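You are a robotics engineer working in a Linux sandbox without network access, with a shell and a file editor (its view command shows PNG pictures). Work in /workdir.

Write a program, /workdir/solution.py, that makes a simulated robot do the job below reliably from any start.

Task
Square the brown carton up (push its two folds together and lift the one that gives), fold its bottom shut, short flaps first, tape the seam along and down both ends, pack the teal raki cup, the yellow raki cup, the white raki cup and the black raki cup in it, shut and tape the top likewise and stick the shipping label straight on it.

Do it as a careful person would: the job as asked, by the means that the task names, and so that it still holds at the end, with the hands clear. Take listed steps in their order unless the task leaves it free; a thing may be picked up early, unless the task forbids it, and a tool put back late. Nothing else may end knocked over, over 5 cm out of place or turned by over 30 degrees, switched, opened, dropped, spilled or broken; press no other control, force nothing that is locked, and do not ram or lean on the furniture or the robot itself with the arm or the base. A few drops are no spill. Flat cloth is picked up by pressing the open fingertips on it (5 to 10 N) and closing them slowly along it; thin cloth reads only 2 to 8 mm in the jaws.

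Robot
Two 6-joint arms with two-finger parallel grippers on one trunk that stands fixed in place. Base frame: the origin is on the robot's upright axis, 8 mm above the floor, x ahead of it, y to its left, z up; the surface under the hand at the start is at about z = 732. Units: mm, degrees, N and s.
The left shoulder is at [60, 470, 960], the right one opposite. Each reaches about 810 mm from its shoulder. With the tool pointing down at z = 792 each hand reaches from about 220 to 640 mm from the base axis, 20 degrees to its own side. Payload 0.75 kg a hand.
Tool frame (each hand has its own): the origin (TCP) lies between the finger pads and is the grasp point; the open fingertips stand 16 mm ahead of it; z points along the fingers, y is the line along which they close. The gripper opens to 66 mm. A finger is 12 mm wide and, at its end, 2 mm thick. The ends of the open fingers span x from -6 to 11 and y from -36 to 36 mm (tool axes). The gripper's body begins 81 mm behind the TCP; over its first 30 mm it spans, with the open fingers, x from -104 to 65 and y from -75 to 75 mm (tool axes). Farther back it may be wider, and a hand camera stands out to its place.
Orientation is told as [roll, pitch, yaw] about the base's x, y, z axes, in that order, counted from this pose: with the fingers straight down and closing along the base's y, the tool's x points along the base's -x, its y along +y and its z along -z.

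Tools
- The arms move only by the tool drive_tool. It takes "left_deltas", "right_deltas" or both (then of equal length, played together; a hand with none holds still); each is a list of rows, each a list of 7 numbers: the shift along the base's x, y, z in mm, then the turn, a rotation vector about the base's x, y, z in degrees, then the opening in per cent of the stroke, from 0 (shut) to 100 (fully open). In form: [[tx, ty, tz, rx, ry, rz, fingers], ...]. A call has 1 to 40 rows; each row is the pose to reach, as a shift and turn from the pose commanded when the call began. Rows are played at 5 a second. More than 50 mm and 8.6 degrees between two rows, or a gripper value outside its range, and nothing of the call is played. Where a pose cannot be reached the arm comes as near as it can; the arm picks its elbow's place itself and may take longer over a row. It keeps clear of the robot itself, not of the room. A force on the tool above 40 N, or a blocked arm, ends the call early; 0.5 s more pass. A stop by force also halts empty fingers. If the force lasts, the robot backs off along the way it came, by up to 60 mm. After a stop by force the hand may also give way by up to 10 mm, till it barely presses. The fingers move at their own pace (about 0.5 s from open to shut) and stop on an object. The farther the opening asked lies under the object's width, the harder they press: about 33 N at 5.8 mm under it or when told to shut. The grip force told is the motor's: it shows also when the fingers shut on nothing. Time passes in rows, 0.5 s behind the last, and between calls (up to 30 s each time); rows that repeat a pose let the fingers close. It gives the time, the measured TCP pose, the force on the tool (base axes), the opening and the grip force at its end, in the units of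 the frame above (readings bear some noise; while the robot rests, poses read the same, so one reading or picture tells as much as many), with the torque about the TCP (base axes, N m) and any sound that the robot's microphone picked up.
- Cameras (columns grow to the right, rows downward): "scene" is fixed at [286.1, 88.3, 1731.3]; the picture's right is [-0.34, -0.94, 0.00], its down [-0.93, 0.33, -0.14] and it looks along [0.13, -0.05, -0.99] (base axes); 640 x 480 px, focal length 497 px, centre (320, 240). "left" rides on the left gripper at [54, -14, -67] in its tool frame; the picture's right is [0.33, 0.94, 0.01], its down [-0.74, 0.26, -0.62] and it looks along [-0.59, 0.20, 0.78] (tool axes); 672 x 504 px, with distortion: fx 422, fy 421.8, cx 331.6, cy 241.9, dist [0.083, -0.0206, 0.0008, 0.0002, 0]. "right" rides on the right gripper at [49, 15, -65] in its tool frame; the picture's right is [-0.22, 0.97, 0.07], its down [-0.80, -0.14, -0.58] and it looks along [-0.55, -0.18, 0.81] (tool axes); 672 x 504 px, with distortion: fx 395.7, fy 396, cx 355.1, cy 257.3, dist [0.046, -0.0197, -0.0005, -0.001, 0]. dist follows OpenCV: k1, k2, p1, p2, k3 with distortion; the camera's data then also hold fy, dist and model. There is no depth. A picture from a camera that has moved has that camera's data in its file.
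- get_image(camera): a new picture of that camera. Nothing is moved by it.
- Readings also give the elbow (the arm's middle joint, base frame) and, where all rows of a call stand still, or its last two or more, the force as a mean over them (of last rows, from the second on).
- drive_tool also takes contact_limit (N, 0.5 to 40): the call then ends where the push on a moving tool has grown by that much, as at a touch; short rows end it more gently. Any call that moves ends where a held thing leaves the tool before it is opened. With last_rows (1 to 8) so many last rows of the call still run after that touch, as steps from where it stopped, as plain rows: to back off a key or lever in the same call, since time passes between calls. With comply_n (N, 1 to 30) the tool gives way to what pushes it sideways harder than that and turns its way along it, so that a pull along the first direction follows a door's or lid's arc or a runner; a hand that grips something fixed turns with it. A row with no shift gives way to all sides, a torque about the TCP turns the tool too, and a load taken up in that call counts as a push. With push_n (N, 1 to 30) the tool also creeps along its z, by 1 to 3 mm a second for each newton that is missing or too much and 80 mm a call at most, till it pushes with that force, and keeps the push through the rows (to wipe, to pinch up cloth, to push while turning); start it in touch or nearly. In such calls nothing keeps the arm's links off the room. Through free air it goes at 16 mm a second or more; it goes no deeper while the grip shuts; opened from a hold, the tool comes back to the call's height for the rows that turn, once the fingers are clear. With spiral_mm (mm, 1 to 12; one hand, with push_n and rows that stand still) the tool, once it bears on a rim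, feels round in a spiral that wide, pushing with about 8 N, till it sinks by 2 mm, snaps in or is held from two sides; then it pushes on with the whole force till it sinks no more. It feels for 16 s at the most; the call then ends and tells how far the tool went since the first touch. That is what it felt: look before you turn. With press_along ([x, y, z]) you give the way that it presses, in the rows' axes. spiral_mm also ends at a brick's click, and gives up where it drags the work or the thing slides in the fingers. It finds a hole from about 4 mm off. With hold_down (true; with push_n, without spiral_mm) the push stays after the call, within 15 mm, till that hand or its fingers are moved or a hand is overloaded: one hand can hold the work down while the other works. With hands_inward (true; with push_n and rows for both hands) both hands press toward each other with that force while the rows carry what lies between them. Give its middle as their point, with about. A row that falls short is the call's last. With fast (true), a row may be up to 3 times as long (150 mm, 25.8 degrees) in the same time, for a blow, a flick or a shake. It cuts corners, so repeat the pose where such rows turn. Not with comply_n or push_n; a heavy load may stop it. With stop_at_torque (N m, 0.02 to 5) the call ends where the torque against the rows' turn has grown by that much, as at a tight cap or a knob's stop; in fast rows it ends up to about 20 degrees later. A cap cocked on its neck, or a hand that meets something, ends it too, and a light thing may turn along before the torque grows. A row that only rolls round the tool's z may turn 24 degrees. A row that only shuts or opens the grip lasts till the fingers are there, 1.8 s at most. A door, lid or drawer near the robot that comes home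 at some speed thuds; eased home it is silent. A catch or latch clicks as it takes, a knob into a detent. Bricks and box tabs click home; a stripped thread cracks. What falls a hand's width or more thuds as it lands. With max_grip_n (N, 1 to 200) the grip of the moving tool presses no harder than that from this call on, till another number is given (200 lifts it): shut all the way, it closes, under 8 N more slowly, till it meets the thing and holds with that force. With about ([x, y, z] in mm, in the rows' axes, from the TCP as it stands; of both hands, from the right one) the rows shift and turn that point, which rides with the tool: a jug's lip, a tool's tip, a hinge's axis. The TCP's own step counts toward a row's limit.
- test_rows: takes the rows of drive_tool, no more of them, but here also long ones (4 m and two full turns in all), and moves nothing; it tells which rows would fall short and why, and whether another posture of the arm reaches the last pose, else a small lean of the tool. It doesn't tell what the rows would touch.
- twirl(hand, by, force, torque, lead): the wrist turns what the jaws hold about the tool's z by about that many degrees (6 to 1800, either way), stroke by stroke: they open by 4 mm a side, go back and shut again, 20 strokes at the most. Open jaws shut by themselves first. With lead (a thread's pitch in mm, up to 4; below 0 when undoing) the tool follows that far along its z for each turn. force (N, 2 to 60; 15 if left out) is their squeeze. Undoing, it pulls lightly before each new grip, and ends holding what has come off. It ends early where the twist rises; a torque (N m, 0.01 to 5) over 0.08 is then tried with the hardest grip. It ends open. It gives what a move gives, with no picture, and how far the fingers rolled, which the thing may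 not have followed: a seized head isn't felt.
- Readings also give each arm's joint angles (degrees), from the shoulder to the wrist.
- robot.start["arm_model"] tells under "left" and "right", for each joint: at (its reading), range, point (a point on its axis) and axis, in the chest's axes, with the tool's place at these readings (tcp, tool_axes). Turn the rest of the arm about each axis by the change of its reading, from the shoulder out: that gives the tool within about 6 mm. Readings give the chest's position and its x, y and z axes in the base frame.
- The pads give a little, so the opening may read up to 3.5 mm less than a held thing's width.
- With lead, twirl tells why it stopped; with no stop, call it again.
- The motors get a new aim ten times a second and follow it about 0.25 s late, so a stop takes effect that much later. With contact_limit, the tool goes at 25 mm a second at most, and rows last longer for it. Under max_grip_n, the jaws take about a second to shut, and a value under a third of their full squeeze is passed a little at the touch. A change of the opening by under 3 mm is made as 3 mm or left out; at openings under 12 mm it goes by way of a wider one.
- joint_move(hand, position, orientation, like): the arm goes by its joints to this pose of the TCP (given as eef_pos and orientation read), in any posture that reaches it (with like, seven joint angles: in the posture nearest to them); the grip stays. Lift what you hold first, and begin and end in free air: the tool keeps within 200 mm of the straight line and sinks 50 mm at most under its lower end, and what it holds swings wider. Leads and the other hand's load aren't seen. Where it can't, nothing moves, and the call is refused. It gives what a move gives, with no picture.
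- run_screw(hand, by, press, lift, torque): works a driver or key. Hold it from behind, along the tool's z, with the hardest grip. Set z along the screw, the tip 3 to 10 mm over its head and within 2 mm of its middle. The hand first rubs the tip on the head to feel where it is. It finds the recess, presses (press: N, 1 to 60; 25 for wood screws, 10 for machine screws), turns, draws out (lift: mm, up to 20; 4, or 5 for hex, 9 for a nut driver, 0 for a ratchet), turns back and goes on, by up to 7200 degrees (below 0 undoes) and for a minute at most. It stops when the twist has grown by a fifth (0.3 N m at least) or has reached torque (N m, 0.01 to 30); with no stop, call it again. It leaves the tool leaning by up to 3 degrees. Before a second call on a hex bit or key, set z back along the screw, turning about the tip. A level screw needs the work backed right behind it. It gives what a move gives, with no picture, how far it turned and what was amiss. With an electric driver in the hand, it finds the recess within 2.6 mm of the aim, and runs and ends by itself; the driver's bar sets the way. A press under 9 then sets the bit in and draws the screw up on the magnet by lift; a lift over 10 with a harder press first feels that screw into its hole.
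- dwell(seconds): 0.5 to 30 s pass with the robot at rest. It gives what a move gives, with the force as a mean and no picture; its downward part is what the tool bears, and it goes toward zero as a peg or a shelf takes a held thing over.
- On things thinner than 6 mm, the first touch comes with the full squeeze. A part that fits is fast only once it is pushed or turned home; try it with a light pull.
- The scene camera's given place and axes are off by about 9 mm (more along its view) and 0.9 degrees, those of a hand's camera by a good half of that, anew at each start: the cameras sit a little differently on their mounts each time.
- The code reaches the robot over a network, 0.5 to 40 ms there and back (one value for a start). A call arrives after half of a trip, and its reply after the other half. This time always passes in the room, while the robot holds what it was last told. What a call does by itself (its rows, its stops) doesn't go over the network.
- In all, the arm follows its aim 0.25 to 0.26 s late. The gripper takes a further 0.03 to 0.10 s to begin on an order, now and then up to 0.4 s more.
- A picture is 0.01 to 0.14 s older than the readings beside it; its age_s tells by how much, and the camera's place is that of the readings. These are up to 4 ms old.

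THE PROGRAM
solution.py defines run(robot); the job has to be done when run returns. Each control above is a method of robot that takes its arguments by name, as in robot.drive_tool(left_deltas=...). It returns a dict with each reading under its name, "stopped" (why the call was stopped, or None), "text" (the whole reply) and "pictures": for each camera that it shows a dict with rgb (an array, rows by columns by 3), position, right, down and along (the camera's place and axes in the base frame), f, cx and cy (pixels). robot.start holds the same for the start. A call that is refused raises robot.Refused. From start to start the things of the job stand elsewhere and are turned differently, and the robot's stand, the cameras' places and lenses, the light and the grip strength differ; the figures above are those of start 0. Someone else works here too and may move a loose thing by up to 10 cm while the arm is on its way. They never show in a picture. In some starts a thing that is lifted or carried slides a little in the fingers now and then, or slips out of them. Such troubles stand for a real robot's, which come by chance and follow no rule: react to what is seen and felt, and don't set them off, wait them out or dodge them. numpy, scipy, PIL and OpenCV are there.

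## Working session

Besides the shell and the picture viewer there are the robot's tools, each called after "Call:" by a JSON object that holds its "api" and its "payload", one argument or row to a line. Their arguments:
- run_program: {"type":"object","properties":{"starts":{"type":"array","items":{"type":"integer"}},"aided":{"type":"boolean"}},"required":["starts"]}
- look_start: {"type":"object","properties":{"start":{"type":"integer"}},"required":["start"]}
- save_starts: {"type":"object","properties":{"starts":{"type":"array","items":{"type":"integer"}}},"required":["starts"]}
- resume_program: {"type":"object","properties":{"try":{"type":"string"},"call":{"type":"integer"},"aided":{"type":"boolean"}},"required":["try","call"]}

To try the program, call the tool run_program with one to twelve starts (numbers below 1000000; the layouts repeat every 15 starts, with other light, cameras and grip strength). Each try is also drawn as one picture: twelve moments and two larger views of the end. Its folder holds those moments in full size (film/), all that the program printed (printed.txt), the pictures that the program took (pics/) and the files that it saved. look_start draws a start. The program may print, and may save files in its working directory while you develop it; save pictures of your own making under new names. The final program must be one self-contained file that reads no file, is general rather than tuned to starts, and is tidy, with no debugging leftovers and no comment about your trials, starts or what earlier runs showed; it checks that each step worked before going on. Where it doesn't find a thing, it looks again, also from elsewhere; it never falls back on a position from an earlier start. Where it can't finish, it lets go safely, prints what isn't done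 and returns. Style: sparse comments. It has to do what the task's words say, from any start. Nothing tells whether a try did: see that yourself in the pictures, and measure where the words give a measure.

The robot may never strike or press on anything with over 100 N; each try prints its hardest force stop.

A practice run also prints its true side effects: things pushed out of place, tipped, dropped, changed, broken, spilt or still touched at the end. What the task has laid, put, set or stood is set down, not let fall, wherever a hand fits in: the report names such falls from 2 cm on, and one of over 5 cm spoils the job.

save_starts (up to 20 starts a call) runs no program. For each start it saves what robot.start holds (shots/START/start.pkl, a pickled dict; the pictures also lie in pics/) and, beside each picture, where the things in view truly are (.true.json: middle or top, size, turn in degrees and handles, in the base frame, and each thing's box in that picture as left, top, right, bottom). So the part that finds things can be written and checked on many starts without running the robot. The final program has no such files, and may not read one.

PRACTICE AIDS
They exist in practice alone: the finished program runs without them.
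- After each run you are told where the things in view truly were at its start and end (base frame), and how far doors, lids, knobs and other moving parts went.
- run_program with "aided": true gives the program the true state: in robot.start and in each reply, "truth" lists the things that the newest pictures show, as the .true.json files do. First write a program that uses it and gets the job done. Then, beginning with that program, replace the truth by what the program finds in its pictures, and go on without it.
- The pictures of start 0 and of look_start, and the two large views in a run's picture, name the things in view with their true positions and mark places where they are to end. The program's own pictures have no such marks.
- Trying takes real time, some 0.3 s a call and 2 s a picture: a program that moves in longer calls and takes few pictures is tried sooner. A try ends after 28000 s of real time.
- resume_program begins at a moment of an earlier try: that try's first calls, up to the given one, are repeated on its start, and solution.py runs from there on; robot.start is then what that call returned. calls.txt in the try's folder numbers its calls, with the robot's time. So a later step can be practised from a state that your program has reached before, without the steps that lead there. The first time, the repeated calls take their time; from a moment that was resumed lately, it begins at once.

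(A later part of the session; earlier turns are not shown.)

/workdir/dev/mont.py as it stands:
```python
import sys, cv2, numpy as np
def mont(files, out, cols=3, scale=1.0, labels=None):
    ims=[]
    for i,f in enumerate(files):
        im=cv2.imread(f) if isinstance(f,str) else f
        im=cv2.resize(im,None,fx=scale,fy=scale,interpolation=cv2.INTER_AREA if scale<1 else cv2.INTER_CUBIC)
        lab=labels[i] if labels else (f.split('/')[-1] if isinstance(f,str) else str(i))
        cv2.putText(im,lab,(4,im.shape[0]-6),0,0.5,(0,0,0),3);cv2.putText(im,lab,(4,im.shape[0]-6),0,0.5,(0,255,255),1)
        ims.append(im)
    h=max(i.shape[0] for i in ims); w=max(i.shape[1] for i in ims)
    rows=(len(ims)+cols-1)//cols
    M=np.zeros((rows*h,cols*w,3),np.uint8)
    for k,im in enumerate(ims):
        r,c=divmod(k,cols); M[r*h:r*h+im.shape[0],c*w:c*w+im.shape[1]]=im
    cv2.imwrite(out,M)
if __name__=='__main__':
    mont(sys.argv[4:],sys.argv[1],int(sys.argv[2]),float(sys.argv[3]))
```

```bash
cd /workdir && cat src/25_motion.py src/20_arm.py
```

```text
# ------------------------------------------------------------------ motion

def shape_gap(a, b):
    return (norm(a[0][..., :, None, :] - b[0][..., None, :, :]) - a[1][:, None] - b[1]).min((-1, -2))


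def route(start, end, detours, weights, clearance, wanted):
    """The shortest way by some of the detours that keeps the wanted clearance, but near its ends."""
    nodes = np.vstack([start, end, detours])
    first, last = clearance(nodes[:2]) - 2

    def free(q):
        near_ends = np.minimum(first + 0.1 * norm((q - start) * weights), last + 0.1 * norm((q - end) * weights))
        return clearance(q) >= np.minimum(wanted, near_ends)

    nodes = nodes[free(nodes) | (np.arange(len(nodes)) < 2)]
    lengths = norm((nodes[:, None] - nodes) * weights) + 10
    checked = set()
    for _ in range(1500):
        before = dijkstra(lengths, indices=1, return_predecessors=True)[1]
        if before[0] < 0:
            break
        way = [0]
        while way[-1] != 1:
            way.append(before[way[-1]])
        for a, b in set(zip(way, way[1:])) - checked:
            if not free(np.linspace(nodes[a], nodes[b], int(lengths[a, b] / 12) + 3)[1:-1]).all():
                lengths[a, b] = lengths[b, a] = 0
                break
            checked.add((a, b))
        else:
            return nodes[way]
    return None


class Motion:
    """Moves the arms through a room that is known as named lists of boxes."""

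    def __init__(self, robot):
        self.robot = robot
        self.left, self.right = self.arms = [Arm(name, robot.start) for name in ("left", "right")]
        self.room = {"trunk": [box(np.eye(4), [-400, -650, 780], [200, 650, 840]),
                               box(np.eye(4), [-400, -650, 600], [110, 650, 780])]}
        self.heard = ""
        self.random = np.random.default_rng(0)

    def take(self, reply):
        self.heard += " ".join(line for line in reply["text"].split("\n") if line.startswith("heard"))
        for arm in self.arms:
            arm.read(reply)
        return reply

    def other(self, arm):
        return self.right if arm is self.left else self.left

    def obstacles(self, ignore=()):
        return [b for name, boxes in self.room.items() if name not in ignore for b in boxes]

    def clearance(self, arm, q, opening, ignore=()):
        shape, other = arm.shape(q, opening), self.other(arm)
        gap = (gap_to(self.obstacles(ignore), shape[0]) - shape[1]).min(-1)
        return gap if "arm" in ignore else np.minimum(gap, shape_gap(shape, other.shape(other.goal, other.opening)))

    def rate(self, arm, poses, opening, ignore=(), rolls=(0, 180)):
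        """How easily the hand passes through the poses (below 0: not), and its joint angles at the first."""
        poses = np.reshape(poses, (-1, 4, 4))
        dense = np.concatenate([poses[:1]] + [between(A, B, int(distance(A, B) / 15) + 1)
                                              for A, B in zip(poses, poses[1:])])
        rated = []
        for roll, bent in itertools.product(rolls, (1, -1)):
            q = arm.ik(dense @ turn(2, roll), bent)
            ease = min(arm.margin(q).min(), 45 - np.abs(np.diff(q, axis=0)).max(initial=0), 15)
            if ease > -2:
                # The shapes are generous, so a slight overlap will do where nothing else does.
                gap = self.clearance(arm, q, arm.width if arm.held else opening, ignore).min()
                ease = min(ease, max(gap, gap / 3.5))
            rated.append((ease - roll / 60 - 0.01 * np.abs(q[0] - arm.goal).max(), ease, q[0]))
        return max(rated, key=lambda r: r[0])[1:]

    def choose(self, arm, options, opening, ignore=(), rolls=(0, 180)):
        """Of {key: poses}, the easiest one's key and first joint angles; earlier ones and near ones go first."""
        rated = []
        for rank, (key, poses) in enumerate(options.items()):
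            ease, q = self.rate(arm, poses, opening, ignore, rolls)
            if ease > -2:
                rated.append((ease - 4 * rank / len(options) - 0.01 * np.abs(q - arm.goal).max(), key, q))
        if not rated:
            raise Failed(f"the {arm.name} hand has no room to work")
        return max(rated, key=lambda r: r[0])[1:]

    def play(self, paths, **options):
        """Plays rows of (joint angles, opening, push) on one arm or on both."""
        self.heard = ""
        state = {arm: (arm.aim, arm.goal, arm.sense, arm.opening, arm.push) for arm in paths}
        rows = []
        for k in range(max(len(path) for path in paths.values())):
            before, state = state, {}
            for arm, path in paths.items():
                q, opening, push = path[min(k, len(path) - 1)]
                sense = np.clip(before[arm][2] + (q - before[arm][1]) / 0.08, -1, 1)
                state[arm] = (arm.command(q, sense, push), q, sense, opening, push)
            parts = int(max(distance(before[arm][0], state[arm][0]) for arm in paths) / 33) + 1
            aims = {arm: between(before[arm][0], state[arm][0], parts) for arm in paths}
            rows += [{arm: (aims[arm][i],) + state[arm][1:] for arm in paths} for i in range(parts)]
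        for first in range(0, len(rows), 40):
            batch = rows[first:first + 40]
            deltas = {arm.name + "_deltas": [
                np.r_[difference(arm.aim, row[arm][0]), np.clip(row[arm][3] / STROKE * 100, 0, 100)].tolist()
                for row in batch] for arm in paths}
            reply = self.take(self.robot.drive_tool(**deltas, **options))
            for arm in paths:
                arm.aim, arm.goal, arm.sense, arm.opening, arm.push = batch[-1][arm]
            short = [arm for arm in paths if arm.name + " hand out of reach" in reply["text"]]
            for arm in short:
                arm.anchored = False
            if reply["stopped"] or any(distance(arm.pose, arm.target) > 20 for arm in short):
                for arm in paths:
                    arm.halt()
                raise Failed(reply["stopped"]) if reply["stopped"] else FellShort("a hand fell short")

    def move(self, *legs, step=25, **options):
        """Moves the hands along their legs together, by up to step mm a row."""
        paths = {leg.arm: [] for leg in legs}
        here = {leg.arm: leg.arm.target for leg in legs}
        for k in range(len(legs[0].poses)):
            count = int(max(distance(here[leg.arm], leg.poses[k]) for leg in legs) / step) + 1
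            for arm, poses, opening, pushes in legs:
                angles = arm.ik(between(here[arm], poses[k], count))
                if arm.margin(angles).min() < min(-2, arm.margin(arm.goal) - 1):
                    raise Failed(f"the {arm.name} hand cannot reach {origin(poses[k]).round()}")
                paths[arm] += [(q, opening, pushes[k]) for q in angles]
                here[arm] = poses[k]
        self.play(paths, **options)

    def open(self, arm, opening, **options):
        self.play({arm: [(arm.goal, opening, arm.push)] * 3}, **options)

    def grasp(self, arm, what, least, most, force=200):
        self.open(arm, 0, max_grip_n=force)
        self.robot.log('grasp', what, arm.name, arm.width)  # DEV
        if not least <= arm.width <= most:
            raise Failed(f"the {arm.name} hand missed the {what}")

    def back_off(self, arm):
        """Lets go of a flap and draws the hand back from whatever it touches."""
        if self.clearance(arm, arm.goal, arm.width) < 20:
            self.move(arm.to(arm.pose), step=10)
            if not arm.held and arm.width > arm.opening + 1:
                self.open(arm, min(arm.width + 35, STROKE))
            ways = [arm.target @ shift(0, 0, -70), shift(0, 0, 30) @ arm.target @ shift(0, 0, -40), shift(0, 0, 60) @ arm.target]
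            self.move(arm.to(max(ways, key=lambda pose: min(arm.margin(arm.ik(pose)), 1))), step=8)

    def way(self, arm, end, opening):
        """Joint angles that lead clear of everything from where the arm is to end."""
        detours = [arm.ik(shift(0, 0, up) @ arm.fk(q) @ shift(0, 0, -back), np.sign(q[4]))
                   for q in (arm.goal, end) for up in (0, 40, 100, 180) for back in (0, 40, 100)]
        mixed = arm.goal + (end - arm.goal) * self.random.uniform(0, 1, (150, 6))
        mixed += self.random.normal([-5, -15, -5, 0, 0, 0], [15, 15, 15, 15, 20, 15], mixed.shape)
        detours = np.vstack([detours, mixed])
        for wanted in (30, 15, 5):
            found = route(arm.goal, end, detours[arm.margin(detours) > 2], vec(9, 9, 7, 3, 4, 2),
                          lambda q: self.clearance(arm, q, max(opening, arm.width)), wanted)
            if found is not None:
                return found
        raise Failed(f"the {arm.name} hand finds no free way")

    def go(self, arm, end, opening=None, step=7, tries=3):
        """Takes the arm to these joint angles by a free way."""
        opening = arm.opening if opening is None else opening
        nodes = self.way(arm, end, opening)
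        angles = []
        for a, b in zip(nodes, nodes[1:]):
            q = np.linspace(a, b, int(np.abs(b - a).max() / step) + 2)[1:]
            if a[4] * b[4] < 0:
                # A straight wrist cannot tell roll from twist, so both rest while it passes through.
                q = np.linspace(a, b, 2 * len(q) + 1)[1:]
                moving = np.cumsum(np.r_[np.abs(q[:-1, 4]) > 10, True])
                q[:, 3::2] = a[3::2] + np.outer(moving / moving[-1], (b - a)[3::2])
                q = q[np.abs(q[:, 4]) > 2]
            angles += list(q)
        try:
            self.play({arm: [(q, opening, np.zeros(6)) for q in angles]})
        except FellShort:
            if tries == 1:
                raise
            arm.goal = np.r_[arm.q[:4], np.copysign(14, end[4]) if abs(arm.q[4]) < 10 else arm.q[4], arm.q[5]]
            self.anchor(arm)
            return self.go(arm, end, opening, step, tries - 1)
        if not arm.anchored or np.abs(arm.q - end).max() > 8:
            self.anchor(arm)

    def reach(self, arm, options, opening, touching=(), rolls=(0, 180), step=7):
        """Goes to where a list of poses begins, or the easiest of {key: poses}, ready to follow it."""
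        key, q = self.choose(arm, options if isinstance(options, dict) else {0: options}, opening, touching, rolls)
        self.go(arm, q, opening, step=step)
        return key

    def anchor(self, arm):
        """Rows count from the commanded pose, so make that a known one."""
        aim = arm.command(arm.goal, arm.sense, arm.push)
        angles = Rotation.from_matrix(aim[:3, :3] @ np.diag([-1, 1, -1])).as_euler("xyz", degrees=True)
        try:
            self.take(self.robot.joint_move(hand=arm.name, position=origin(aim).tolist(),
                                            orientation=angles.tolist(), like=np.insert(arm.goal, 2, 0).tolist()))
            arm.aim, arm.anchored = aim, True
        except self.robot.Refused:
            arm.aim = arm.command(arm.q, arm.sense, arm.push)
        if np.abs(arm.q - arm.goal).max() > 20:
            arm.halt()
            raise Failed(f"the {arm.name} arm did not get to its place")

    def face(self, arm, target, offset, opening=STROKE):
        """Turns the hand's camera on the target from about that offset."""
        for spread in (70, 80, 100, 130):
            stray = np.vstack([np.zeros(3), self.random.normal(0, 25, (20, 3)), self.random.normal(0, spread, (60, 3))])
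            cameras = np.array([frame(target + eye, -eye, vec(0.3, 0.2, 1)) for eye in offset + stray])
            poses = cameras[:, None] @ turn(2, np.arange(0, 360, 20)) @ turn(0, -10) @ inv(arm.mount)
            q = np.array([arm.ik(poses, bent) for bent in (1, -1)])
            cost = (norm((q - arm.goal) * [1, 1, 1, 0.5, 0.5, 0.4]) * 0.3 + norm(stray)[:, None])[arm.margin(q) > 6]
            q = q[arm.margin(q) > 6]
            free = self.clearance(arm, q, opening) > 20
            if free.any():
                return self.go(arm, q[free][cost[free].argmin()], opening)
        raise Failed(f"the {arm.name} hand cannot look at {np.round(target)}")

    def settle(self, arm):
        for _ in range(4):
            before = arm.told
            self.take(self.robot.dwell(seconds=0.5))
            if distance(before, arm.told) < 0.6:
                return

    def picture(self, arm):
        self.settle(arm)
        return View(self.robot.get_image(camera=arm.name)["pictures"][arm.name], arm, self.other(arm))

    def look(self, arm, target, offset, opening=STROKE):
        self.face(arm, target, offset, opening)
        return self.picture(arm)
# -------------------------------------------------------------------- arms

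UPPER_ARM = vec(59.55, 0, 300)
FOREARM = 300.0
HAND = 199.8
STROKE = 66.0
TIP = vec(1.5, 0, 16)
LIMITS = np.array([[-175, 175], [-104, 70], [14, 178], [-175, 175], [-105, 126], [-175, 175]])
# The soft joints: degrees lost to friction, then per N m: more friction, own weight, load.
LAG = vec(0.26, 0.2, 0.25, 0.16, 0.15, 0.33)
RUB = vec(0.1, 0.078, 0.058, 0.1, 0.1, 0.1)
SAG = vec(0, 0.158, 0.155, 0.62, 0.3, 1.0)
GIVE = vec(1.1, 0.2, 0.22, 0.8, 0.45, 1.5)
# Shapes as balls (x, y, z, radius).
FINGER_SHAPE = np.array([[1.5, 2, 10, 6], [1.5, 4, -2, 9], [1.5, 7, -16, 13], [-10, 12, -38, 16], [13, 12, -38, 16]])
HAND_SHAPE = np.array([[x, y, -78, 18] for x in (-13, 15) for y in (-60, -30, 0, 30, 60)] + [
    [-50, 0, -125, 25], [-94, 0, -115, 32], [0, -15, -115, 35], [0, 15, -115, 35], [0, 0, -160, 40], [0, 0, -200, 45]])
FOREARM_SHAPE = np.array([[0, 0, z, 42] for z in range(0, 300, 50)])

Leg = namedtuple("Leg", "arm poses opening pushes")


def pointing(point, head, pitch, roll=0):
    """The hand with its fingertips at point; without roll, they stand side by side."""
    return shift(point) @ turn(2, head) @ turn(1, 90 + pitch) @ turn(2, roll) @ shift(-TIP)


def camera_place(picture):
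    return frame(picture["position"], picture["along"], np.array(picture["right"]))


class Arm:
    """One arm's kinematics. Joint angles are the motors', poses are the true ones."""

    def __init__(self, name, start):
        self.name = name
        self.sign = -1 if name == "left" else 1
        self.shoulder = np.add(start["chest position"], start["arm_model"][name]["point"][1])
        self.offsets = np.zeros(6)
        self.base_error = np.zeros(3)
        self.camera_error = np.zeros(6)
        self.white = vec(200, 200, 200)
        self.hold(None)
        self.read(start)
        self.mount = inv(self.told) @ camera_place(start["pictures"][name])
        self.opening = self.width
        self.halt()

    def read(self, reply):
        name = self.name
        self.told = shift(reply[name + "_eef_pos"])
        turned = Rotation.from_euler("xyz", reply[name + "_orientation"], degrees=True)
        self.told[:3, :3] = turned.as_matrix() @ np.diag([-1, 1, -1])
        angles = np.delete(reply[name + "_joint angles"], 2)
        self.q = self.solve(self.told, np.sign(angles[4])) if abs(angles[4]) > 3 else angles
        self.width = reply[name + "_width"]
        self.force = np.array(reply[name + "_ft_force"])

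    def hold(self, name, grip=np.eye(4), balls=(), weight=0, middle=(0, 0, 0)):
        """Notes what the hand holds; the grip, the balls of its shape and its middle are in the thing's frame."""
        balls = np.reshape(balls, (-1, 4))
        self.held, self.grip = name, grip
        self.held_shape = np.c_[at(inv(grip), balls[:, :3]), balls[:, 3]]
        self.load = (weight, at(inv(grip), middle))

    def halt(self):
        """The arm is now told to stay about where it is."""
        self.goal, self.sense, self.push = self.q, np.zeros(6), np.zeros(6)
        self.aim = self.command(self.q, self.sense, self.push)
        self.anchored = False

    def links(self, q):
        upper = shift(self.shoulder) @ turn(2, self.sign * q[..., 0]) @ turn(1, q[..., 1])
        fore = upper @ shift(UPPER_ARM) @ turn(1, q[..., 2])
        wrist = fore @ shift(0, 0, FOREARM) @ turn(2, self.sign * q[..., 3])
        tool = wrist @ turn(1, q[..., 4]) @ turn(2, self.sign * q[..., 5]) @ shift(0, 0, HAND)
        return upper, fore, wrist, tool

    def solve(self, T, bent):
        """The ideal arm's joint angles for a pose, with the wrist bent one way (1) or the other (-1)."""
        w = at(T, [0, 0, -HAND]) - self.shoulder
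        a, b = norm(UPPER_ARM), FOREARM
        d = np.clip(norm(w), 50, a + b - 1e-3)
        waist, lean = atan2(w[..., 1], w[..., 0]), atan2(norm(w[..., :2]), w[..., 2])
        upper = lean - np.degrees(np.arccos((a * a + d * d - b * b) / (2 * a * d))) - atan2(*UPPER_ARM[::2])
        fore = lean + np.degrees(np.arccos((b * b + d * d - a * a) / (2 * b * d)))
        M = turn(1, -fore) @ turn(2, -waist) @ T
        roll, twist = atan2(bent * M[..., 1, 2], bent * M[..., 0, 2]), atan2(bent * M[..., 2, 1], -bent * M[..., 2, 0])
        bend = bent * atan2(norm(M[..., :2, 2]), M[..., 2, 2])
        return vec(self.sign * waist, upper, fore - upper, self.sign * roll, bend, self.sign * twist)

    def fk(self, q):
        return shift(self.base_error) @ self.links(q + self.offsets)[3]

    def camera(self, q, mount):
        return self.fk(q) @ nudged(mount, self.camera_error)

    def ik(self, T, bent=None):
        bent = bent or np.sign(self.goal[4] + self.offsets[4])
        return self.solve(shift(-self.base_error) @ T, bent) - self.offsets

    @staticmethod
    def margin(q):
        """Degrees left to the nearest joint stop, to the stretched elbow or to the straight wrist."""
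        return np.minimum(np.minimum(q - LIMITS[:, 0], LIMITS[:, 1] - q).min(-1), np.abs(q[..., 4]) - 5)

    def shape(self, q, opening):
        """The middles and radii of balls that make up the forearm, the hand and what it holds."""
        _, fore, _, tool = self.links(q + self.offsets)
        finger = FINGER_SHAPE + [0, opening / 2, 0, 0]
        hand = np.vstack([finger, finger * [1, -1, 1, 1], [54, 14 * self.sign, -75, 20], HAND_SHAPE, self.held_shape])
        middles = np.concatenate([at(tool, hand[:, :3]), at(fore, FOREARM_SHAPE[:, :3])], -2)
        return middles + self.base_error, np.r_[hand[:, 3], FOREARM_SHAPE[:, 3]]

    def command(self, q, sense, push):
        """The pose to ask for so that the joints come to q and the tool exerts push (N, N mm)."""
        upper, fore, wrist, tool = self.links(q)
        s = self.sign
        axes = np.array([s * Z, upper[:3, 1], upper[:3, 1], s * fore[:3, 2], wrist[:3, 1], s * tool[:3, 2]])
        pivots = np.array([origin(T) for T in (upper, upper, fore, wrist, wrist, wrist)])

        def torque(point, force, last=5):
            return (np.cross(point - pivots, force) * axes).sum(1) * (np.arange(6) <= last) / 1000

        weight = (torque(at(upper, [21, 0, 228]), -7.8 * Z, 1) + torque(at(fore, [0, 0, 187]), -7.2 * Z, 2)
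                  + torque(at(tool, [-10, 0, -95]), -7.8 * Z))
        load = torque(origin(tool), push[:3]) + axes @ push[3:] / 1000
        load += torque(at(tool, self.load[1]), self.load[0] * Z)
        return self.links(q - SAG * weight + GIVE * load + (LAG + RUB * np.abs(load - weight)) * sense)[3]

    def strength(self, direction):
        """The hardest push that way which the arm does not take for being blocked."""
        slack, taut = [origin(self.command(self.goal, self.sense, np.r_[f * direction, 0, 0, 0])) for f in (0, 10)]
        return 10 * 57 / norm(taut - slack)

    def to(self, poses, opening=None, push=(0, 0, 0)):
        """A leg for Motion.move through the poses, with the fingers the way round that they are now."""
        poses = np.reshape(poses, (-1, 4, 4))
        if poses[0, :3, 0] @ self.target[:3, 0] < 0:
            poses = poses @ turn(2, 180)
        pushes = np.zeros((len(poses), 6))
        pushes[:, :np.shape(push)[-1]] = push
        return Leg(self, poses, self.opening if opening is None else opening, pushes)

    @property
    def pose(self):
        return self.fk(self.q)

    @property
    def target(self):
        return self.fk(self.goal)
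```

```bash
cd /workdir && cat dev/hooks.py | head -220; cat dev/data.py; cat p; cat dev/o.sh
```

```text
# dev helpers, appended to the built program in experiments
import os, sys, json, pickle, time
np.set_printoptions(precision=1,suppress=True,linewidth=220)
MOTION=[]; STATE={}
_take=Motion.take
def _t(m,r): MOTION[:]=[m]; return _take(m,r)
Motion.take=_t
class Spy:
    def __init__(s,robot):
        s.r=robot; s.start=robot.start; s.Refused=robot.Refused; s.n=0; s.truth={}; s.last=robot.start; s.note(robot.start); s.f=open('out.txt','w',buffering=1); s.k=0; s.name=None; s.stops=''
    def note(s,r):
        s.fresh={t['name'].replace('brown carton ',''):t for t in r.get('truth',[]) or []}; s.truth.update(s.fresh)
    def dump(s):
        if MOTION: os.makedirs('st',exist_ok=True); pickle.dump(({k:([vars(g) for g in v] if k=='guesses' else v) for k,v in MOTION[-1].__dict__.items() if k not in('robot','left','right','arms','carton','views')},[a.__dict__ for a in MOTION[-1].arms],getattr(MOTION[-1],'carton',None) and vars(MOTION[-1].carton),STATE,s.n,s.truth),open(f'st/{s.n}.pkl','wb'))
    def log(s,*a): print(f'#{s.n}',*a,file=s.f)
    def __getattr__(s,name):
        fn=getattr(s.r,name)
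        def call(**kw):
            s.dump(); s.n+=1; r=fn(**kw); s.note(r)
            if 'clock' in r: s.last=r
            ex=[l for l in r['text'].split('\n') if not l.startswith(('left_','right_','chest','clock','taken','stops so far')) and 'joints allow' not in l]
            if ex and name!='test_rows': s.log('>>',' | '.join(ex)[:230])
            if name=='get_image':
                c=r['pictures'][kw['camera']]; os.makedirs('my',exist_ok=True); nm=f"my/{s.n:03d}_{s.name or ''}{kw['camera'][0]}"; s.name=None
                cv2.imwrite(nm+'.png',c['rgb'][:,:,::-1])
                d={k:(v.tolist() if isinstance(v,np.ndarray) else v) for k,v in c.items() if k!='rgb'}; d['camera']=kw['camera']
                d['state']={k:v for k,v in s.last.items() if k not in('pictures','text','truth','arm_model')}; d['truth']=s.fresh
                json.dump(d,open(nm+'.json','w'))
            return r
        return call
    def pic(s,cam,name=''):
        s.name=name+'_'; return s.get_image(camera=cam)
    def angles(s):
        g=lambda n:('%4.0f'%s.fresh[n]['now'] if n in s.fresh else '   ?')
        return 'wall'+g('right wall')+g('left wall')+g('back wall')+' bot LRFB'+''.join(g(k+' bottom flap') for k in('left','right','front','back'))+' top'+''.join(g(k+' top flap') for k in('left','right','front','back'))
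    def box(s): return truth_box(s.fresh)
def truth_box(F):
    th=F['right wall']['now'] if 'right wall' in F else F['left wall']['now'] if 'left wall' in F else 180-F['back wall']['now'] if 'back wall' in F else 90
    c,n=np.cos(np.radians(th)),np.sin(np.radians(th)); d=np.array([c,0,n]); o=np.array([n,0,-c])*1.75
    A=np.array([-95,0,3.5]);B=np.array([95,0,3.5]); P=[];Q=[]
    M={('right wall','pivot'):B,('back wall','pivot'):B+140*d,('left wall','pivot'):A+140*d,('right wall','centre'):B+70*d+o,('left wall','centre'):A+70*d-o,('back wall','centre'):140*d+[0,0,5.25],('brown carton','centre'):[0,0,1.75]}
    for e,sg in(('top',1),('bottom',-1)):
        v=np.array([0,sg,0.])
        M[f'front {e} flap','pivot']=45.7*v+[0,0,1.75]; M[f'back {e} flap','pivot']=45.7*v+140*d+[0,0,5.25]
        M[f'left {e} flap','pivot']=41.7*v+A+70*d-o; M[f'right {e} flap','pivot']=41.7*v+B+70*d+o
    for (k,f),p in M.items():
        if k in F: P.append(p);Q.append(F[k][f])
    if len(P)<3: return None,th
    P=np.array(P,float);Q=np.array(Q,float); R=Rotation.align_vectors(Q-Q.mean(0),P-P.mean(0))[0].as_matrix()
    T=np.eye(4);T[:3,:3]=R;T[:3,3]=Q.mean(0)-R@P.mean(0); return T,th
def fmt(T): return 'None' if T is None else f"{T[:3,3].round().astype(int)}{Rotation.from_matrix(T[:3,:3]).as_euler('xyz',degrees=True).round().astype(int)}"
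def report(spy,m,tag,*arms):
    s=' '.join(f"{a.name[0].upper()} e{difference(a.target,a.pose)[:3].round().astype(int)} F{a.force.round().astype(int)} w{a.width:.0f}" for a in arms)
    spy.log(tag,spy.angles(),fmt(spy.box()[0]),s)
def rect(v,T,ra,rb,s=3,step=20,gam=1.):
    A,B=np.meshgrid(np.arange(ra[0],ra[1],1/s),np.arange(rb[1],rb[0],-1/s))
    im=v.sample(at(T,np.stack([A,B,0*A],-1)),v.rgb)[:,:,::-1]; im=(255*(im/255.)**gam).astype(np.uint8).copy(); ov=im.copy()
    for x in range(int(np.ceil(ra[0]/step))*step,ra[1],step):
        k=int((x-ra[0])*s); cv2.line(ov,(k,0),(k,9999),(0,255,0)); [cv2.putText(i,str(x),(k+2,12),0,.4,(255,0,0)) for i in(ov,im)]
    for y in range(int(np.ceil(rb[0]/step))*step,rb[1],step):
        k=int((rb[1]-y)*s); cv2.line(ov,(0,k),(9999,k),(0,255,0)); [cv2.putText(i,str(y),(2,k-2),0,.4,(255,0,0)) for i in(ov,im)]
    return cv2.addWeighted(im,.7,ov,.3,0)

NAMES=['front','right','back','left']
def true_carton(F,top=False):
    T,th=truth_box(F)
    if T is None: return None
    P=T@shift(70*cos(th),0,3.5+70*sin(th))@turn(0,90)
    g=lambda s,e:F.get(f'{NAMES[s]} {e} flap',{}).get('now',0)
    if top: return Carton(P@turn(0,180),180-th,[g(s,'top') for s in(2,1,0,3)],True)
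    return Carton(P,th,[g(s,'bottom') for s in range(4)])
_st=pickle.load(open('/workdir/shots/7/start.pkl','rb'))
def loadview(png,arms):
    d=json.load(open(png[:-4]+'.json')); d['rgb']=cv2.imread(png)[:,:,::-1].copy(); cam=d['camera']
    for a in arms.values(): a.read(d['state'])
    v=View(d,arms[cam],arms['left' if cam=='right' else 'right']); v.truth=d.get('truth'); v.name=os.path.basename(png)[:-4]; v.state=d.get('state'); return v
def newarms(): return {n:Arm(n,_st) for n in('left','right')}
MOUNT={n:Arm(n,_st).mount for n in('left','right')}
def restore(robot,name,call,cls=None):
    spy=Spy(robot); job,arms,c,extra,spy.n,spy.truth=pickle.load(open(f'/workdir/runs/{name}/st/{call}.pkl','rb')); STATE.update(extra)
    first=robot.start; spy.start=_st; m=(cls or Job)(spy); spy.start=first; m.__dict__.update(job); m.carton=c and Carton(**c); MOTION[:]=[m]
    for a,d in zip(m.arms,arms): a.__dict__.update(d)
    upgrade(m)
    return spy,m
def draw(v,lines,col=(0,255,0),im=None,k=1):
    if im is None: im=cv2.resize(v.rgb[:,:,::-1],None,fx=k,fy=k,interpolation=cv2.INTER_CUBIC)
    k=len(im)/len(v.rgb)
    for l in lines: cv2.polylines(im,[np.int32(((v.project(l)+.5)*k-.5)*16)],False,col,1,cv2.LINE_AA,4)
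    return im
def wire(boxes): return [at(p,np.array([[-1,-1,0],[1,-1,0],[1,1,0],[-1,1,0],[-1,-1,0]])*h) for p,h in boxes]
def true_pose(T,name):
    t=T.get({'gun':'red tape gun','label':'shipping label'}.get(name,name+' raki cup'))
    if not t: return None
    if name=='gun': return place(*t['centre'],t['yaw'])@shift(-92.7,-17.6,0)
    if name=='label': return place(*t['centre'],wrap(t['yaw']+90,180))
    return shift(*t['centre'][:2],t['foot_top_z'][0])
def gauge(m):
    if 'g' not in STATE:
        c=true_carton(m.robot.truth); STATE['g']=m.carton.pose@inv(c.pose) if c else np.eye(4)
        STATE['g']=shift(origin(m.carton.pose)-origin(c.pose)) if c else np.eye(4)
    return STATE['g']
def off(m,name,pose):
    t=true_pose(m.robot.truth,name)
    return None if t is None or pose is None else difference(gauge(m)@t,pose)[[0,1,2,5]]
def coff(m,c):
    if not m.robot.truth: return ''
    t=true_carton(m.robot.fresh,STATE.get('top',False))
    return t and f"off{difference(gauge(m)@t.pose,c.pose)} true {t.shear:.0f} {t.folds}"
def rep(m,tag,*arms): report(m.robot,m,tag,*(arms or m.arms))
import traceback
SHORT='survey square shut tape turn teal yellow white black shut2 tape2 label smooth home rest'.split()
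def retried(m,e): m.robot.log('RETRY',e,[f.name+str(f.lineno) for f in traceback.extract_tb(e.__traceback__)][1:]); m.robot.pic('scene','fail')
def guarded(spy,m,todo):
    try:
        for name,*step in todo:
            spy.log('=====',name,'t',spy.last['clock']); m.attempt(*step)
    except (Failed,spy.Refused) as e: spy.log('FAILED',e)
    spy.log('END t',spy.last['clock'],'cpu',round(time.process_time())); spy.dump()
def whole(spy,m,first='survey',last='rest'): guarded(spy,m,[(n,*s[1:]) for n,s in zip(SHORT,steps(m))][SHORT.index(first):SHORT.index(last)+1])
def upgrade(m):
    for a in m.arms:
        if a.load is None: a.load=(0,np.zeros(3))
    m.guesses=[Carton(**g) for g in m.guesses] or [m.carton]
def auto(robot,*points):
    "restores whichever of the points this try was resumed from"
    def miss(p):
        arms=pickle.load(open(f'/workdir/runs/{p[0]}/st/{p[1]}.pkl','rb'))[1]
        return sum(norm(origin(a['told'])-robot.start[a['name']+'_eef_pos']) for a in arms)
    return restore(robot,*min(points,key=miss))
def true_grip(m,T=None):
    g=(T or m.robot.truth)['red tape gun']; P=inv(m.left.pose)@STATE['g']; h=at(P,g['handles'][0]); c=at(P,g['centre'])
    T=shift(h); T[:3,:3]=Rotation.align_vectors([c-h,np.cross(c-h,-Y)],[[92.7,17.6,0],Z],weights=[np.inf,1])[0].as_matrix(); return inv(T)
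def gfmt(G): return f"x{G[0,3]:.0f} y{G[1,3]:.0f} z{G[2,3]:.0f} p{atan2(-G[2,2],G[0,2]):.1f}"
def rollerlog(m,tag,seen):
    spy,L=m.robot,m.left; c=true_carton(spy.fresh,STATE.get('top',False))
    if c is None or 'red tape gun' not in spy.fresh: return spy.log(tag,'F',L.force.round(),'w',L.width)
    c.pose=STATE['g']@c.pose; G=inv(seam_of(c))@L.pose@inv(true_grip(m))
    spy.log(tag,seen.round(),'true',at(G,ROLLER).round(),f'lean{-atan2(G[0,0],-G[2,0]):.0f}','F',L.force.round(),np.r_[origin(c.pose)[:2],heading(c.pose),c.shear,c.folds[::2].min()].round())
def lablog(m,tag,spot=None):
    if not m.robot.truth: return
    m.picture(m.right); t=m.robot.fresh.get('shipping label'); G=STATE['g']
    m.robot.log(tag,t and (at(inv(m.right.pose)@G,t['centre']).round(),spot is not None and at(inv(spot)@G,t['centre']).round(),round(wrap(t['yaw']+90-heading(m.things['label'] if spot is None else spot),180),1),t['tilt']),m.right.width)
def cuplog(m,name,T=np.eye(4)):
    t=m.robot.truth.get(name+' raki cup'); return t and f"true {at(inv(T)@STATE['g'],t['centre']).round()} {t['tilt']} {t['yaw']}"
import sys,time,glob; sys.path.insert(0,'/workdir/dev')
from lib import *
from mont import mont
import lib; sys.modules['__main__'].Arm=Arm
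def data(s):
    arms,V,P,e,T=pickle.load(open(f'/workdir/dev/ck/cal{s}.pkl','rb'))
    for f in sorted(glob.glob(f'/workdir/shots/{s}/pics/*.true.json')):
        for t in json.load(open(f))['things']: T.setdefault(t['name'].replace('brown carton ',''),t)
    for v in V: v.develop()
    return arms,V,P,e,T
def truez(T): return truth_box(T)[0][2,3]
def show(ims,cols,scale=1.,names=None,to='a'): mont(ims,f'/workdir/view/{to}.png',cols,scale,names or [str(k) for k in range(len(ims))])
class FakeRobot:
    start=pickle.load(open('/workdir/shots/7/start.pkl','rb')); Refused=KeyboardInterrupt; truth={}
    def log(s,*a): print(*a)
def state(run,call=None,cls=None):
    "the job as it was after that call, without a robot"
    run=glob.glob(f'/workdir/runs/{run}')[0]; calls=sorted(int(f[:-4]) for f in os.listdir(run+'/st')); call=calls[-1] if call is None else max(c for c in calls if c<=call)
    job,arms,c,extra,n,truth=pickle.load(open(f'{run}/st/{call}.pkl','rb')); r=FakeRobot(); r.truth=truth
    m=(cls or getattr(lib,'Job',Bench))(r); m.__dict__.update(job); m.carton=c and Carton(**c); lib.STATE.clear(); lib.STATE.update(extra); m.dir=run
    for a,d in zip(m.arms,arms): a.__dict__.update(d)
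    upgrade(m)
    return m
def views(m,lo=0,hi=9999): return [loadview(f,{a.name:a for a in m.arms}) for f in sorted(glob.glob(m.dir+'/my/*[lr].png'),key=lambda f:int(os.path.basename(f).split('_')[0])) if lo<=int(os.path.basename(f).split('_')[0])<=hi]
def unwrap(m,V,s=2.6):
    "top with both end walls folded out, each from its best view"
    S=seam_of(m.carton); out=[]
    for T,ra in((S@shift(-98.5,0,0)@turn(1,-90),(-90,0)),(S,(-112,112)),(S@shift(98.5,0,0)@turn(1,90),(0,90))):
        mid=at(T,[np.mean(ra),0,0]); v=max(V,key=lambda v:unit(origin(v.pose)-mid)@T[:3,2]); out+=[rect(v,T,ra,(-45,45),s,gam=.8)]; out+=[out[-1][:,:4]*0]
    return np.hstack(out)
def tapes(pat):
    rows=[]
    for run in sorted(glob.glob('/workdir/runs/'+pat)):
        for c in [int(l.split()[0][1:]) for l in open(run+'/out.txt') if ' red ' in l]:
            m=state(os.path.basename(run),c-1); V=views(m,c-20,c)[-4:]
            m.carton,fit=fit_carton(V,m.backdrop(),m.guesses,(15,15,0,6,5)); rows.append((run.split('start')[1],c,V,m))
    return rows
#!/bin/bash
# python from stdin with dev/data loaded
cd /workdir; rm -f view/a.png; (echo "from data import *"; cat) > /tmp/p.py; PYTHONPATH=/workdir/dev:$PYTHONPATH python /tmp/p.py 2>&1 | tail -${1:-60}
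#!/bin/bash
# usage: o.sh run_glob [from-section] : compact log
for d in /workdir/runs/$1; do echo "--- $(basename $d)"; sed -n "/===== ${2:-}/,\$p" $d/out.txt | sed -E 's/ +/ /g; s/\[ /[/g; s/ \]/]/g; s/ (bot LRFB|top)( (-?[01]|\?)){4}( |$)/ /g; s/ top( (-?[01]|\?)){4} / /; s/np.float64//g; s/ wall( (89|90|91|\?)){3} bot LRFB( (89|90|91|\?)){4} top/ top/; s/\.( |\])/\1/g; s/\.0 / /g' | sed -E '/>> heard:[^|]*$/{s/#[0-9]+ >> heard: /(/;s/$/)/;N;s/\n/ /}'; grep -A30 Traceback $d/printed.txt | tail -6; done
```

```bash
cd /workdir && dev/o.sh '106_start94' tape | head -70 | cut -c1-200; grep -h " grip " runs/10[3-6]_*/out.txt runs/09[89]_*/out.txt | cut -c1-100
```

```text
--- 106_start94
#355 ===== tape t 812.2
#360 spot gun 1 [350 355 761][0 0 23] 0.29 [0.6 0.1 0.3 0.5]
#367 spot gun 2 [350 355 761][0 0 23] 0.48 [0.7 0.5 0.3 0.2]
#371 spot gun 1 [350 354 761][0 0 24] 0.3 [0.7 -0.8 0.3 0.7]
#373 grasp tape gun left 21.7
#383 grip x45 y-1 z-10 p38.8 1.59 x42 y2 z-1 p44.4
#392 carton [397 79 848][0 0 -133] 89 [48 87 48 87] 0.94 off[0.1 -1.6 0.5 0 -0 0.4] true 90 [48.9 86.8 48.4 86.8]
#392 cant [5 5 5 5 -2.5]
#398 pressed wall 90 90 90 bot LRFB 90 90 90 90 [337 135 848][-90 0 -134] R e[-1 0 2] F[-2 -1 15] w38
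#399 -122 -40 -29 [-122 3 -41] true [-119 2 -48] lean-28 F [0 5 -6] [395 83 -134 90 90]
#400 -110 -40 -29 [-106 -4 -38] true [-110 -8 -50] lean-26 F [-4 -9 -3] [396 84 -134 90 90]
#401 -110 -40 -29 [-106 -4 -38] true [-111 -6 -51] lean-25 F [-4 -8 -4] [396 84 -134 90 90]
#402 -110 -37 -29 [-104 -1 -36] true [-111 -4 -50] lean-25 F [-3 -4 -6] [396 84 -134 90 90]
#403 -108.12383008899144 -34 -29 [-103 0 -36] true [-111 -2 -50] lean-24 F [-3 -6 -5] [396 84 -134 90 90]
#404 -107.47428946346216 -31 -29 [-102 1 -34] true [-109 -4 -48] lean-24 F [-3 -5 -5] [396 84 -134 90 90]
#405 -106.34706008104811 -28 -29 [-101 0 -31] true [-111 -4 -47] lean-23 F [-3 -5 -5] [396 84 -134 90 90]
(rip) #406 -105.39199807319443 -25 -29 [-101 0 -28] true [-110 -4 -43] lean-23 F [-3 -4 -6] [396 84 -134 90 90]
#407 -104.84332900070632 -20 -29 [-101 1 -24] true [-111 -6 -40] lean-23 F [-4 -3 -6] [396 84 -134 90 90]
(rip, rip, rip) #408 -88 12 -20 [-99 12 -15] true [-111 4 -30] lean-14 F [-1 -7 -3] [396 84 -134 90 90]
(snap) #411 side top ? -0 ? -5 [353 150 848][-90 0 -132] R e[-1 0 2] F[0 0 17] w0
(rip) #415 >> heard: rip, snap
#415 110 -23 66 [80 -3 -12] true [-133 2 -14] lean68 F [-1 1 2] [551 205 -142 88 90]
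#416 110 -27 66 [74 -4 -15] true [-137 0 -18] lean68 F [-0 -1 2] [551 205 -142 88 90]
#417 110 -29 60 [83 -2 -19] true [-136 -0 -22] lean62 F [2 -1 -2] [555 212 -142 88 90]
#418 110 -29 55 [85 -2 -22] true [-135 -0 -23] lean58 F [1 -0 -1] [555 212 -142 88 90]
#419 110 -29 50 [86 -3 -24] true [-131 -0 -30] lean52 F [2 -1 -2] [555 212 -142 88 90]
#420 110 -29 45 [88 -1 -26] true [-131 1 -32] lean47 F [3 -2 -3] [555 212 -142 88 90]
#421 110 -29 40 [90 -1 -27] true [-128 -0 -34] lean42 F [2 -0 -4] [555 213 -143 88 90]
#422 110 -29 35 [91 0 -28] true [-127 1 -36] lean37 F [3 -1 -4] [555 213 -142 88 90]
#423 110 -29 30 [91 1 -27] true [-127 2 -36] lean33 F [3 -1 -4] [555 213 -142 88 90]
#424 110 -29 25 [91 0 -29] true [-126 2 -39] lean27 F [3 -2 -3] [555 213 -143 88 90]
#425 110 -29 20 [91 1 -29] true [-123 3 -39] lean22 F [5 -1 -3] [555 213 -143 88 90]
#426 110 -29 15 [91 -0 -28] true [-123 -1 -39] lean17 F [3 -2 -3] [555 213 -143 88 90]
#428 170 60 30 [172 3 59] true [-124 -27 50] lean31 F [0 1 -5] [595 292 -146 88 90]
(rip, snap) #435 laid 0 [-0.7 0.3 -1]
#451 carton [611 330 848][0 0 -170] 88 [90 90 90 90] 0.83 off[0.4 -3.1 0.4 -0.1 0 2.4] true 88 [89.8 89.7 89.8 89.7]
#466 carton [611 334 848][0 0 -173] 89 [90 90 90 90] 0.9 off[-0.4 1.2 0.6 -0.1 0 -0.8] true 88 [89.8 89.7 89.8 89.7]
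#466 red [135, 121, 85]
#466 RETRY the tape does not lie all along the seam ['tape2100']
#483 carton [612 333 848][0 0 -172] 88 [90 90 90 90] 0.88 off[0.5 0.8 0.5 0 0 -0.6] true 88 [89.8 89.7 89.8 89.7]
#488 spot gun 1 [367 360 761][0 0 24] 0.27 [-0.2 -1.2 0.3 0.7]
#495 spot gun 2 [367 362 761][0 0 23] 0.45 [-0.2 0.4 0.3 0.3]
#499 spot gun 1 [367 361 761][0 0 24] 0.3 [-0.4 -0.9 0.3 0.6]
#501 grasp tape gun left 21.7
#502 RETRY the left hand has no room to work ['tape2093', 'present_gun2066', 'reach500', 'choose394']
#512 laid 0 [-1.5 -0.1 0.7]
#531 carton [610 332 848][0 0 -171] 88 [90 90 90 90] 0.88 off[-0.3 0.5 0.5 0 0.1 -0.4] true 88 [89.8 89.7 89.8 89.7]
#536 spot gun 1 [368 364 761][0 0 24] 0.29 [0.5 -0.2 0.3 0.3]
#538 grasp tape gun left 21.8
#539 RETRY the left hand has no room to work ['tape2093', 'present_gun2066', 'reach500', 'choose394']
#549 laid 0 [-1.9 1.3 0.4]
#568 carton [610 332 848][0 0 -171] 88 [90 90 90 90] 0.9 off[-0.1 0.2 0.6 -0 -0 -0.4] true 88 [89.8 89.7 89.8 89.7]
#573 spot gun 1 [370 368 761][0 0 25] 0.27 [-0.3 -0.6 0.3 0.4]
#575 grasp tape gun left 21.7
#576 RETRY the left hand has no room to work ['tape2093', 'present_gun2066', 'reach500', 'choose394']
#586 laid 0 [-1.9 0.6 0]
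#605 carton [611 332 848][0 0 -171] 88 [90 90 90 90] 0.89 off[0.4 0.2 0.6 -0 -0 -0.3] true 88 [89.8 89.7 89.8 89.7]
#607 >> left hand out of reach, approached as far as the arm can: row 17 (row 17: the arm can't take that pose from this posture; short by 20 mm and 2 degrees)
#611 spot gun 1 [373 368 761][0 0 27] 0.27 [-0.7 0.5 0.3 0.3]
#613 grasp tape gun left 21.7
#614 >> stopped in row 8 (left hand): the held thing left the tool; the commanded pose is now the measured one
#614 RETRY stopped in row 8 (left hand): the held thing left the tool; the commanded pose is now the measured one ['tape2093', 'present_gun2064', 'take_gun1744', 'move439', 'play425']
#634 carton [610 332 848][0 0 -171] 88 [90 90 90 90] 0.89 off[-0 0.2 0.6 -0 -0 -0.5] true 88 [89.8 89.7 89.8 89.7]
#642 spot gun 2 [371 356 761][0 0 27] 0.43 [-0.4 1.7 0.3 -0.5]
#647 spot gun 1 [372 355 761][0 0 27] 0.29 [0.1 0.6 0.3 -0.1]
#649 grasp tape gun left 21.7
#650 RETRY the left hand has no room to work ['tape2093', 'present_gun2066', 'reach500', 'choose394']
#660 laid 0 [-2 0.8 0.3]
#663 FAILED the left hand has no room to work
#403 grip x45 y-3 z2 p34.7 1.6 x46 y-4 z3 p35.2
#735 grip x44 y-2 z2 p35.6 1.65 x45 y-3 z1 p35.5
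#369 grip x45 y-1 z1 p31.3 1.8 x46 y-2 z0 p33.3
#699 grip x45 y-2 z1 p34.6 1.77 x45 y-2 z-1 p34.4
#415 grip x47 y-1 z-5 p36.4 1.74 x46 y2 z-2 p38.1
#750 grip x47 y0 z-3 p36.4 1.81 x46 y1 z-2 p37.7
#497 grip x48 y-1 z0 p33.2 1.79 x49 y-1 z-2 p33.9
#867 grip x45 y-0 z-2 p33.0 1.8 x46 y-1 z-2 p34.9
#367 grip x48 y2 z-4 p34.3 1.62 x48 y3 z1 p36.4
#670 grip x49 y1 z-4 p34.3 1.76 x50 y2 z1 p36.2
#339 grip x43 y-0 z-1 p35.5 1.75 x45 y-1 z-2 p36.4
#689 grip x46 y-1 z2 p31.7 1.83 x48 y-1 z2 p33.3
#390 grip x48 y-0 z-1 p47.3 1.93 x47 y-1 z-1 p47.3
#712 grip x48 y-0 z-1 p47.5 1.9 x48 y-1 z-1 p48.0
#403 grip x44 y-3 z3 p35.3 1.77 x46 y-4 z2 p35.2
#367 grip x45 y-3 z1 p34.3 1.52 x46 y-3 z2 p35.3
#723 grip x43 y-3 z2 p35.6 1.87 x44 y-3 z2 p34.8
#345 grip x41 y-1 z-1 p33.6 1.69 x42 y-1 z-0 p35.3
#688 grip x46 y-0 z-1 p33.7 1.75 x47 y-1 z-0 p34.8
#788 grip x46 y-0 z-1 p34.6 1.68 x48 y-1 z-1 p35.3
#367 grip x50 y-1 z0 p48.0 1.99 x48 y-3 z-1 p48.3
#683 grip x48 y-0 z-0 p48.4 1.87 x46 y-2 z-1 p48.0
#338 grip x51 y-1 z-6 p29.0 1.56 x46 y-1 z2 p34.6
#705 grip x48 y-1 z-5 p31.7 1.89 x46 y-0 z1 p35.0
#347 grip x45 y-2 z-1 p38.7 1.78 x45 y-3 z-1 p39.6
#668 grip x45 y-1 z-0 p44.9 1.85 x45 y-2 z1 p45.6
#339 grip x48 y-2 z0 p35.0 1.56 x47 y-3 z-1 p35.9
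#668 grip x44 y-1 z-1 p33.0 1.79 x44 y-3 z-2 p35.8
#411 grip x46 y-1 z3 p46.9 1.95 x46 y-3 z-0 p47.9
#811 grip x49 y-1 z3 p47.0 2.11 x49 y-3 z0 p48.1
#339 grip x44 y-2 z-5 p34.5 1.73 x43 y0 z-5 p37.4
#683 grip x45 y-1 z-3 p33.4 1.79 x45 y-1 z-3 p36.2
#383 grip x45 y-1 z-10 p38.8 1.59 x42 y2 z-1 p44.4
#419 grip x48 y0 z0 p48.5 1.86 x50 y2 z1 p49.6
#754 grip x48 y0 z0 p48.1 1.96 x50 y2 z1 p49.3
#365 grip x49 y-0 z-2 p45.6 1.76 x48 y-1 z-2 p46.8
#694 grip x47 y-0 z-1 p39.2 1.84 x47 y-1 z-1 p41.1
#365 grip x46 y-1 z2 p46.5 1.89 x47 y-3 z2 p48.0
#702 grip x46 y-1 z2 p46.6 2.07 x46 y-2 z3 p48.5
#365 grip x46 y-2 z-0 p32.7 1.76 x45 y-3 z-3 p34.2
#453 grip x45 y-1 z-1 p32.3 1.84 x46 y-3 z-4 p34.5
#525 grip x46 y-3 z-1 p33.5 1.76 x46 y-3 z-4 p34.5
#613 grip x46 y-3 z-1 p32.9 1.75 x44 y-3 z-3 p34.2
#460 grip x49 y-1 z-1 p46.5 2.02 x49 y3 z0 p47.7
#819 grip x47 y-0 z-0 p47.3 2.07 x48 y2 z1 p47.8
#377 grip x48 y-0 z-2 p47.3 1.91 x46 y-3 z-3 p48.6
#723 grip x47 y-1 z-1 p47.3 1.9 x45 y-2 z-1 p48.0
#381 grip x53 y-0 z2 p47.2 1.49 x52 y1 z-0 p47.8
#366 grip x48 y-1 z-2 p47.7 2.01 x46 y-2 z-3 p48.5
#673 grip x49 y-1 z-0 p47.1 2.12 x46 y-2 z-2 p47.4
#386 grip x46 y-2 z-1 p33.4 1.77 x47 y-4 z-3 p34.5
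#477 grip x49 y-3 z-0 p32.3 1.78 x49 y-4 z-2 p34.0
#840 grip x47 y-1 z1 p31.5 1.79 x48 y-2 z-1 p33.2
#929 grip x44 y-2 z2 p32.6 1.71 x46 y-3 z-1 p33.6
#1019 grip x46 y-3 z0 p33.3 1.89 x46 y-3 z-2 p34.2
#1110 grip x43 y-2 z0 p32.3 1.83 x45 y-3 z-2 p34.1
#337 grip x47 y-1 z-3 p35.7 1.89 x47 y-1 z-4 p36.7
#690 grip x43 y-0 z-0 p32.7 1.93 x45 y-1 z-2 p35.4
#769 grip x41 y-1 z-3 p35.0 1.84 x42 y-1 z-4 p36.7
#365 grip x51 y0 z-2 p47.6 1.58 x51 y-1 z-1 p48.3
#723 grip x49 y0 z-2 p47.3 1.78 x50 y-1 z-1 p48.3
#520 grip x51 y0 z1 p48.1 1.63 x48 y-0 z4 p49.0
#611 grip x48 y-0 z2 p49.5 1.61 x49 y-0 z4 p48.9
#967 grip x48 y-1 z-1 p47.7 1.79 x48 y-0 z4 p48.7
#415 grip x48 y-1 z0 p50.0 1.58 x50 y1 z-1 p48.6
#746 grip x50 y0 z-1 p47.0 1.87 x50 y1 z-1 p48.4
```

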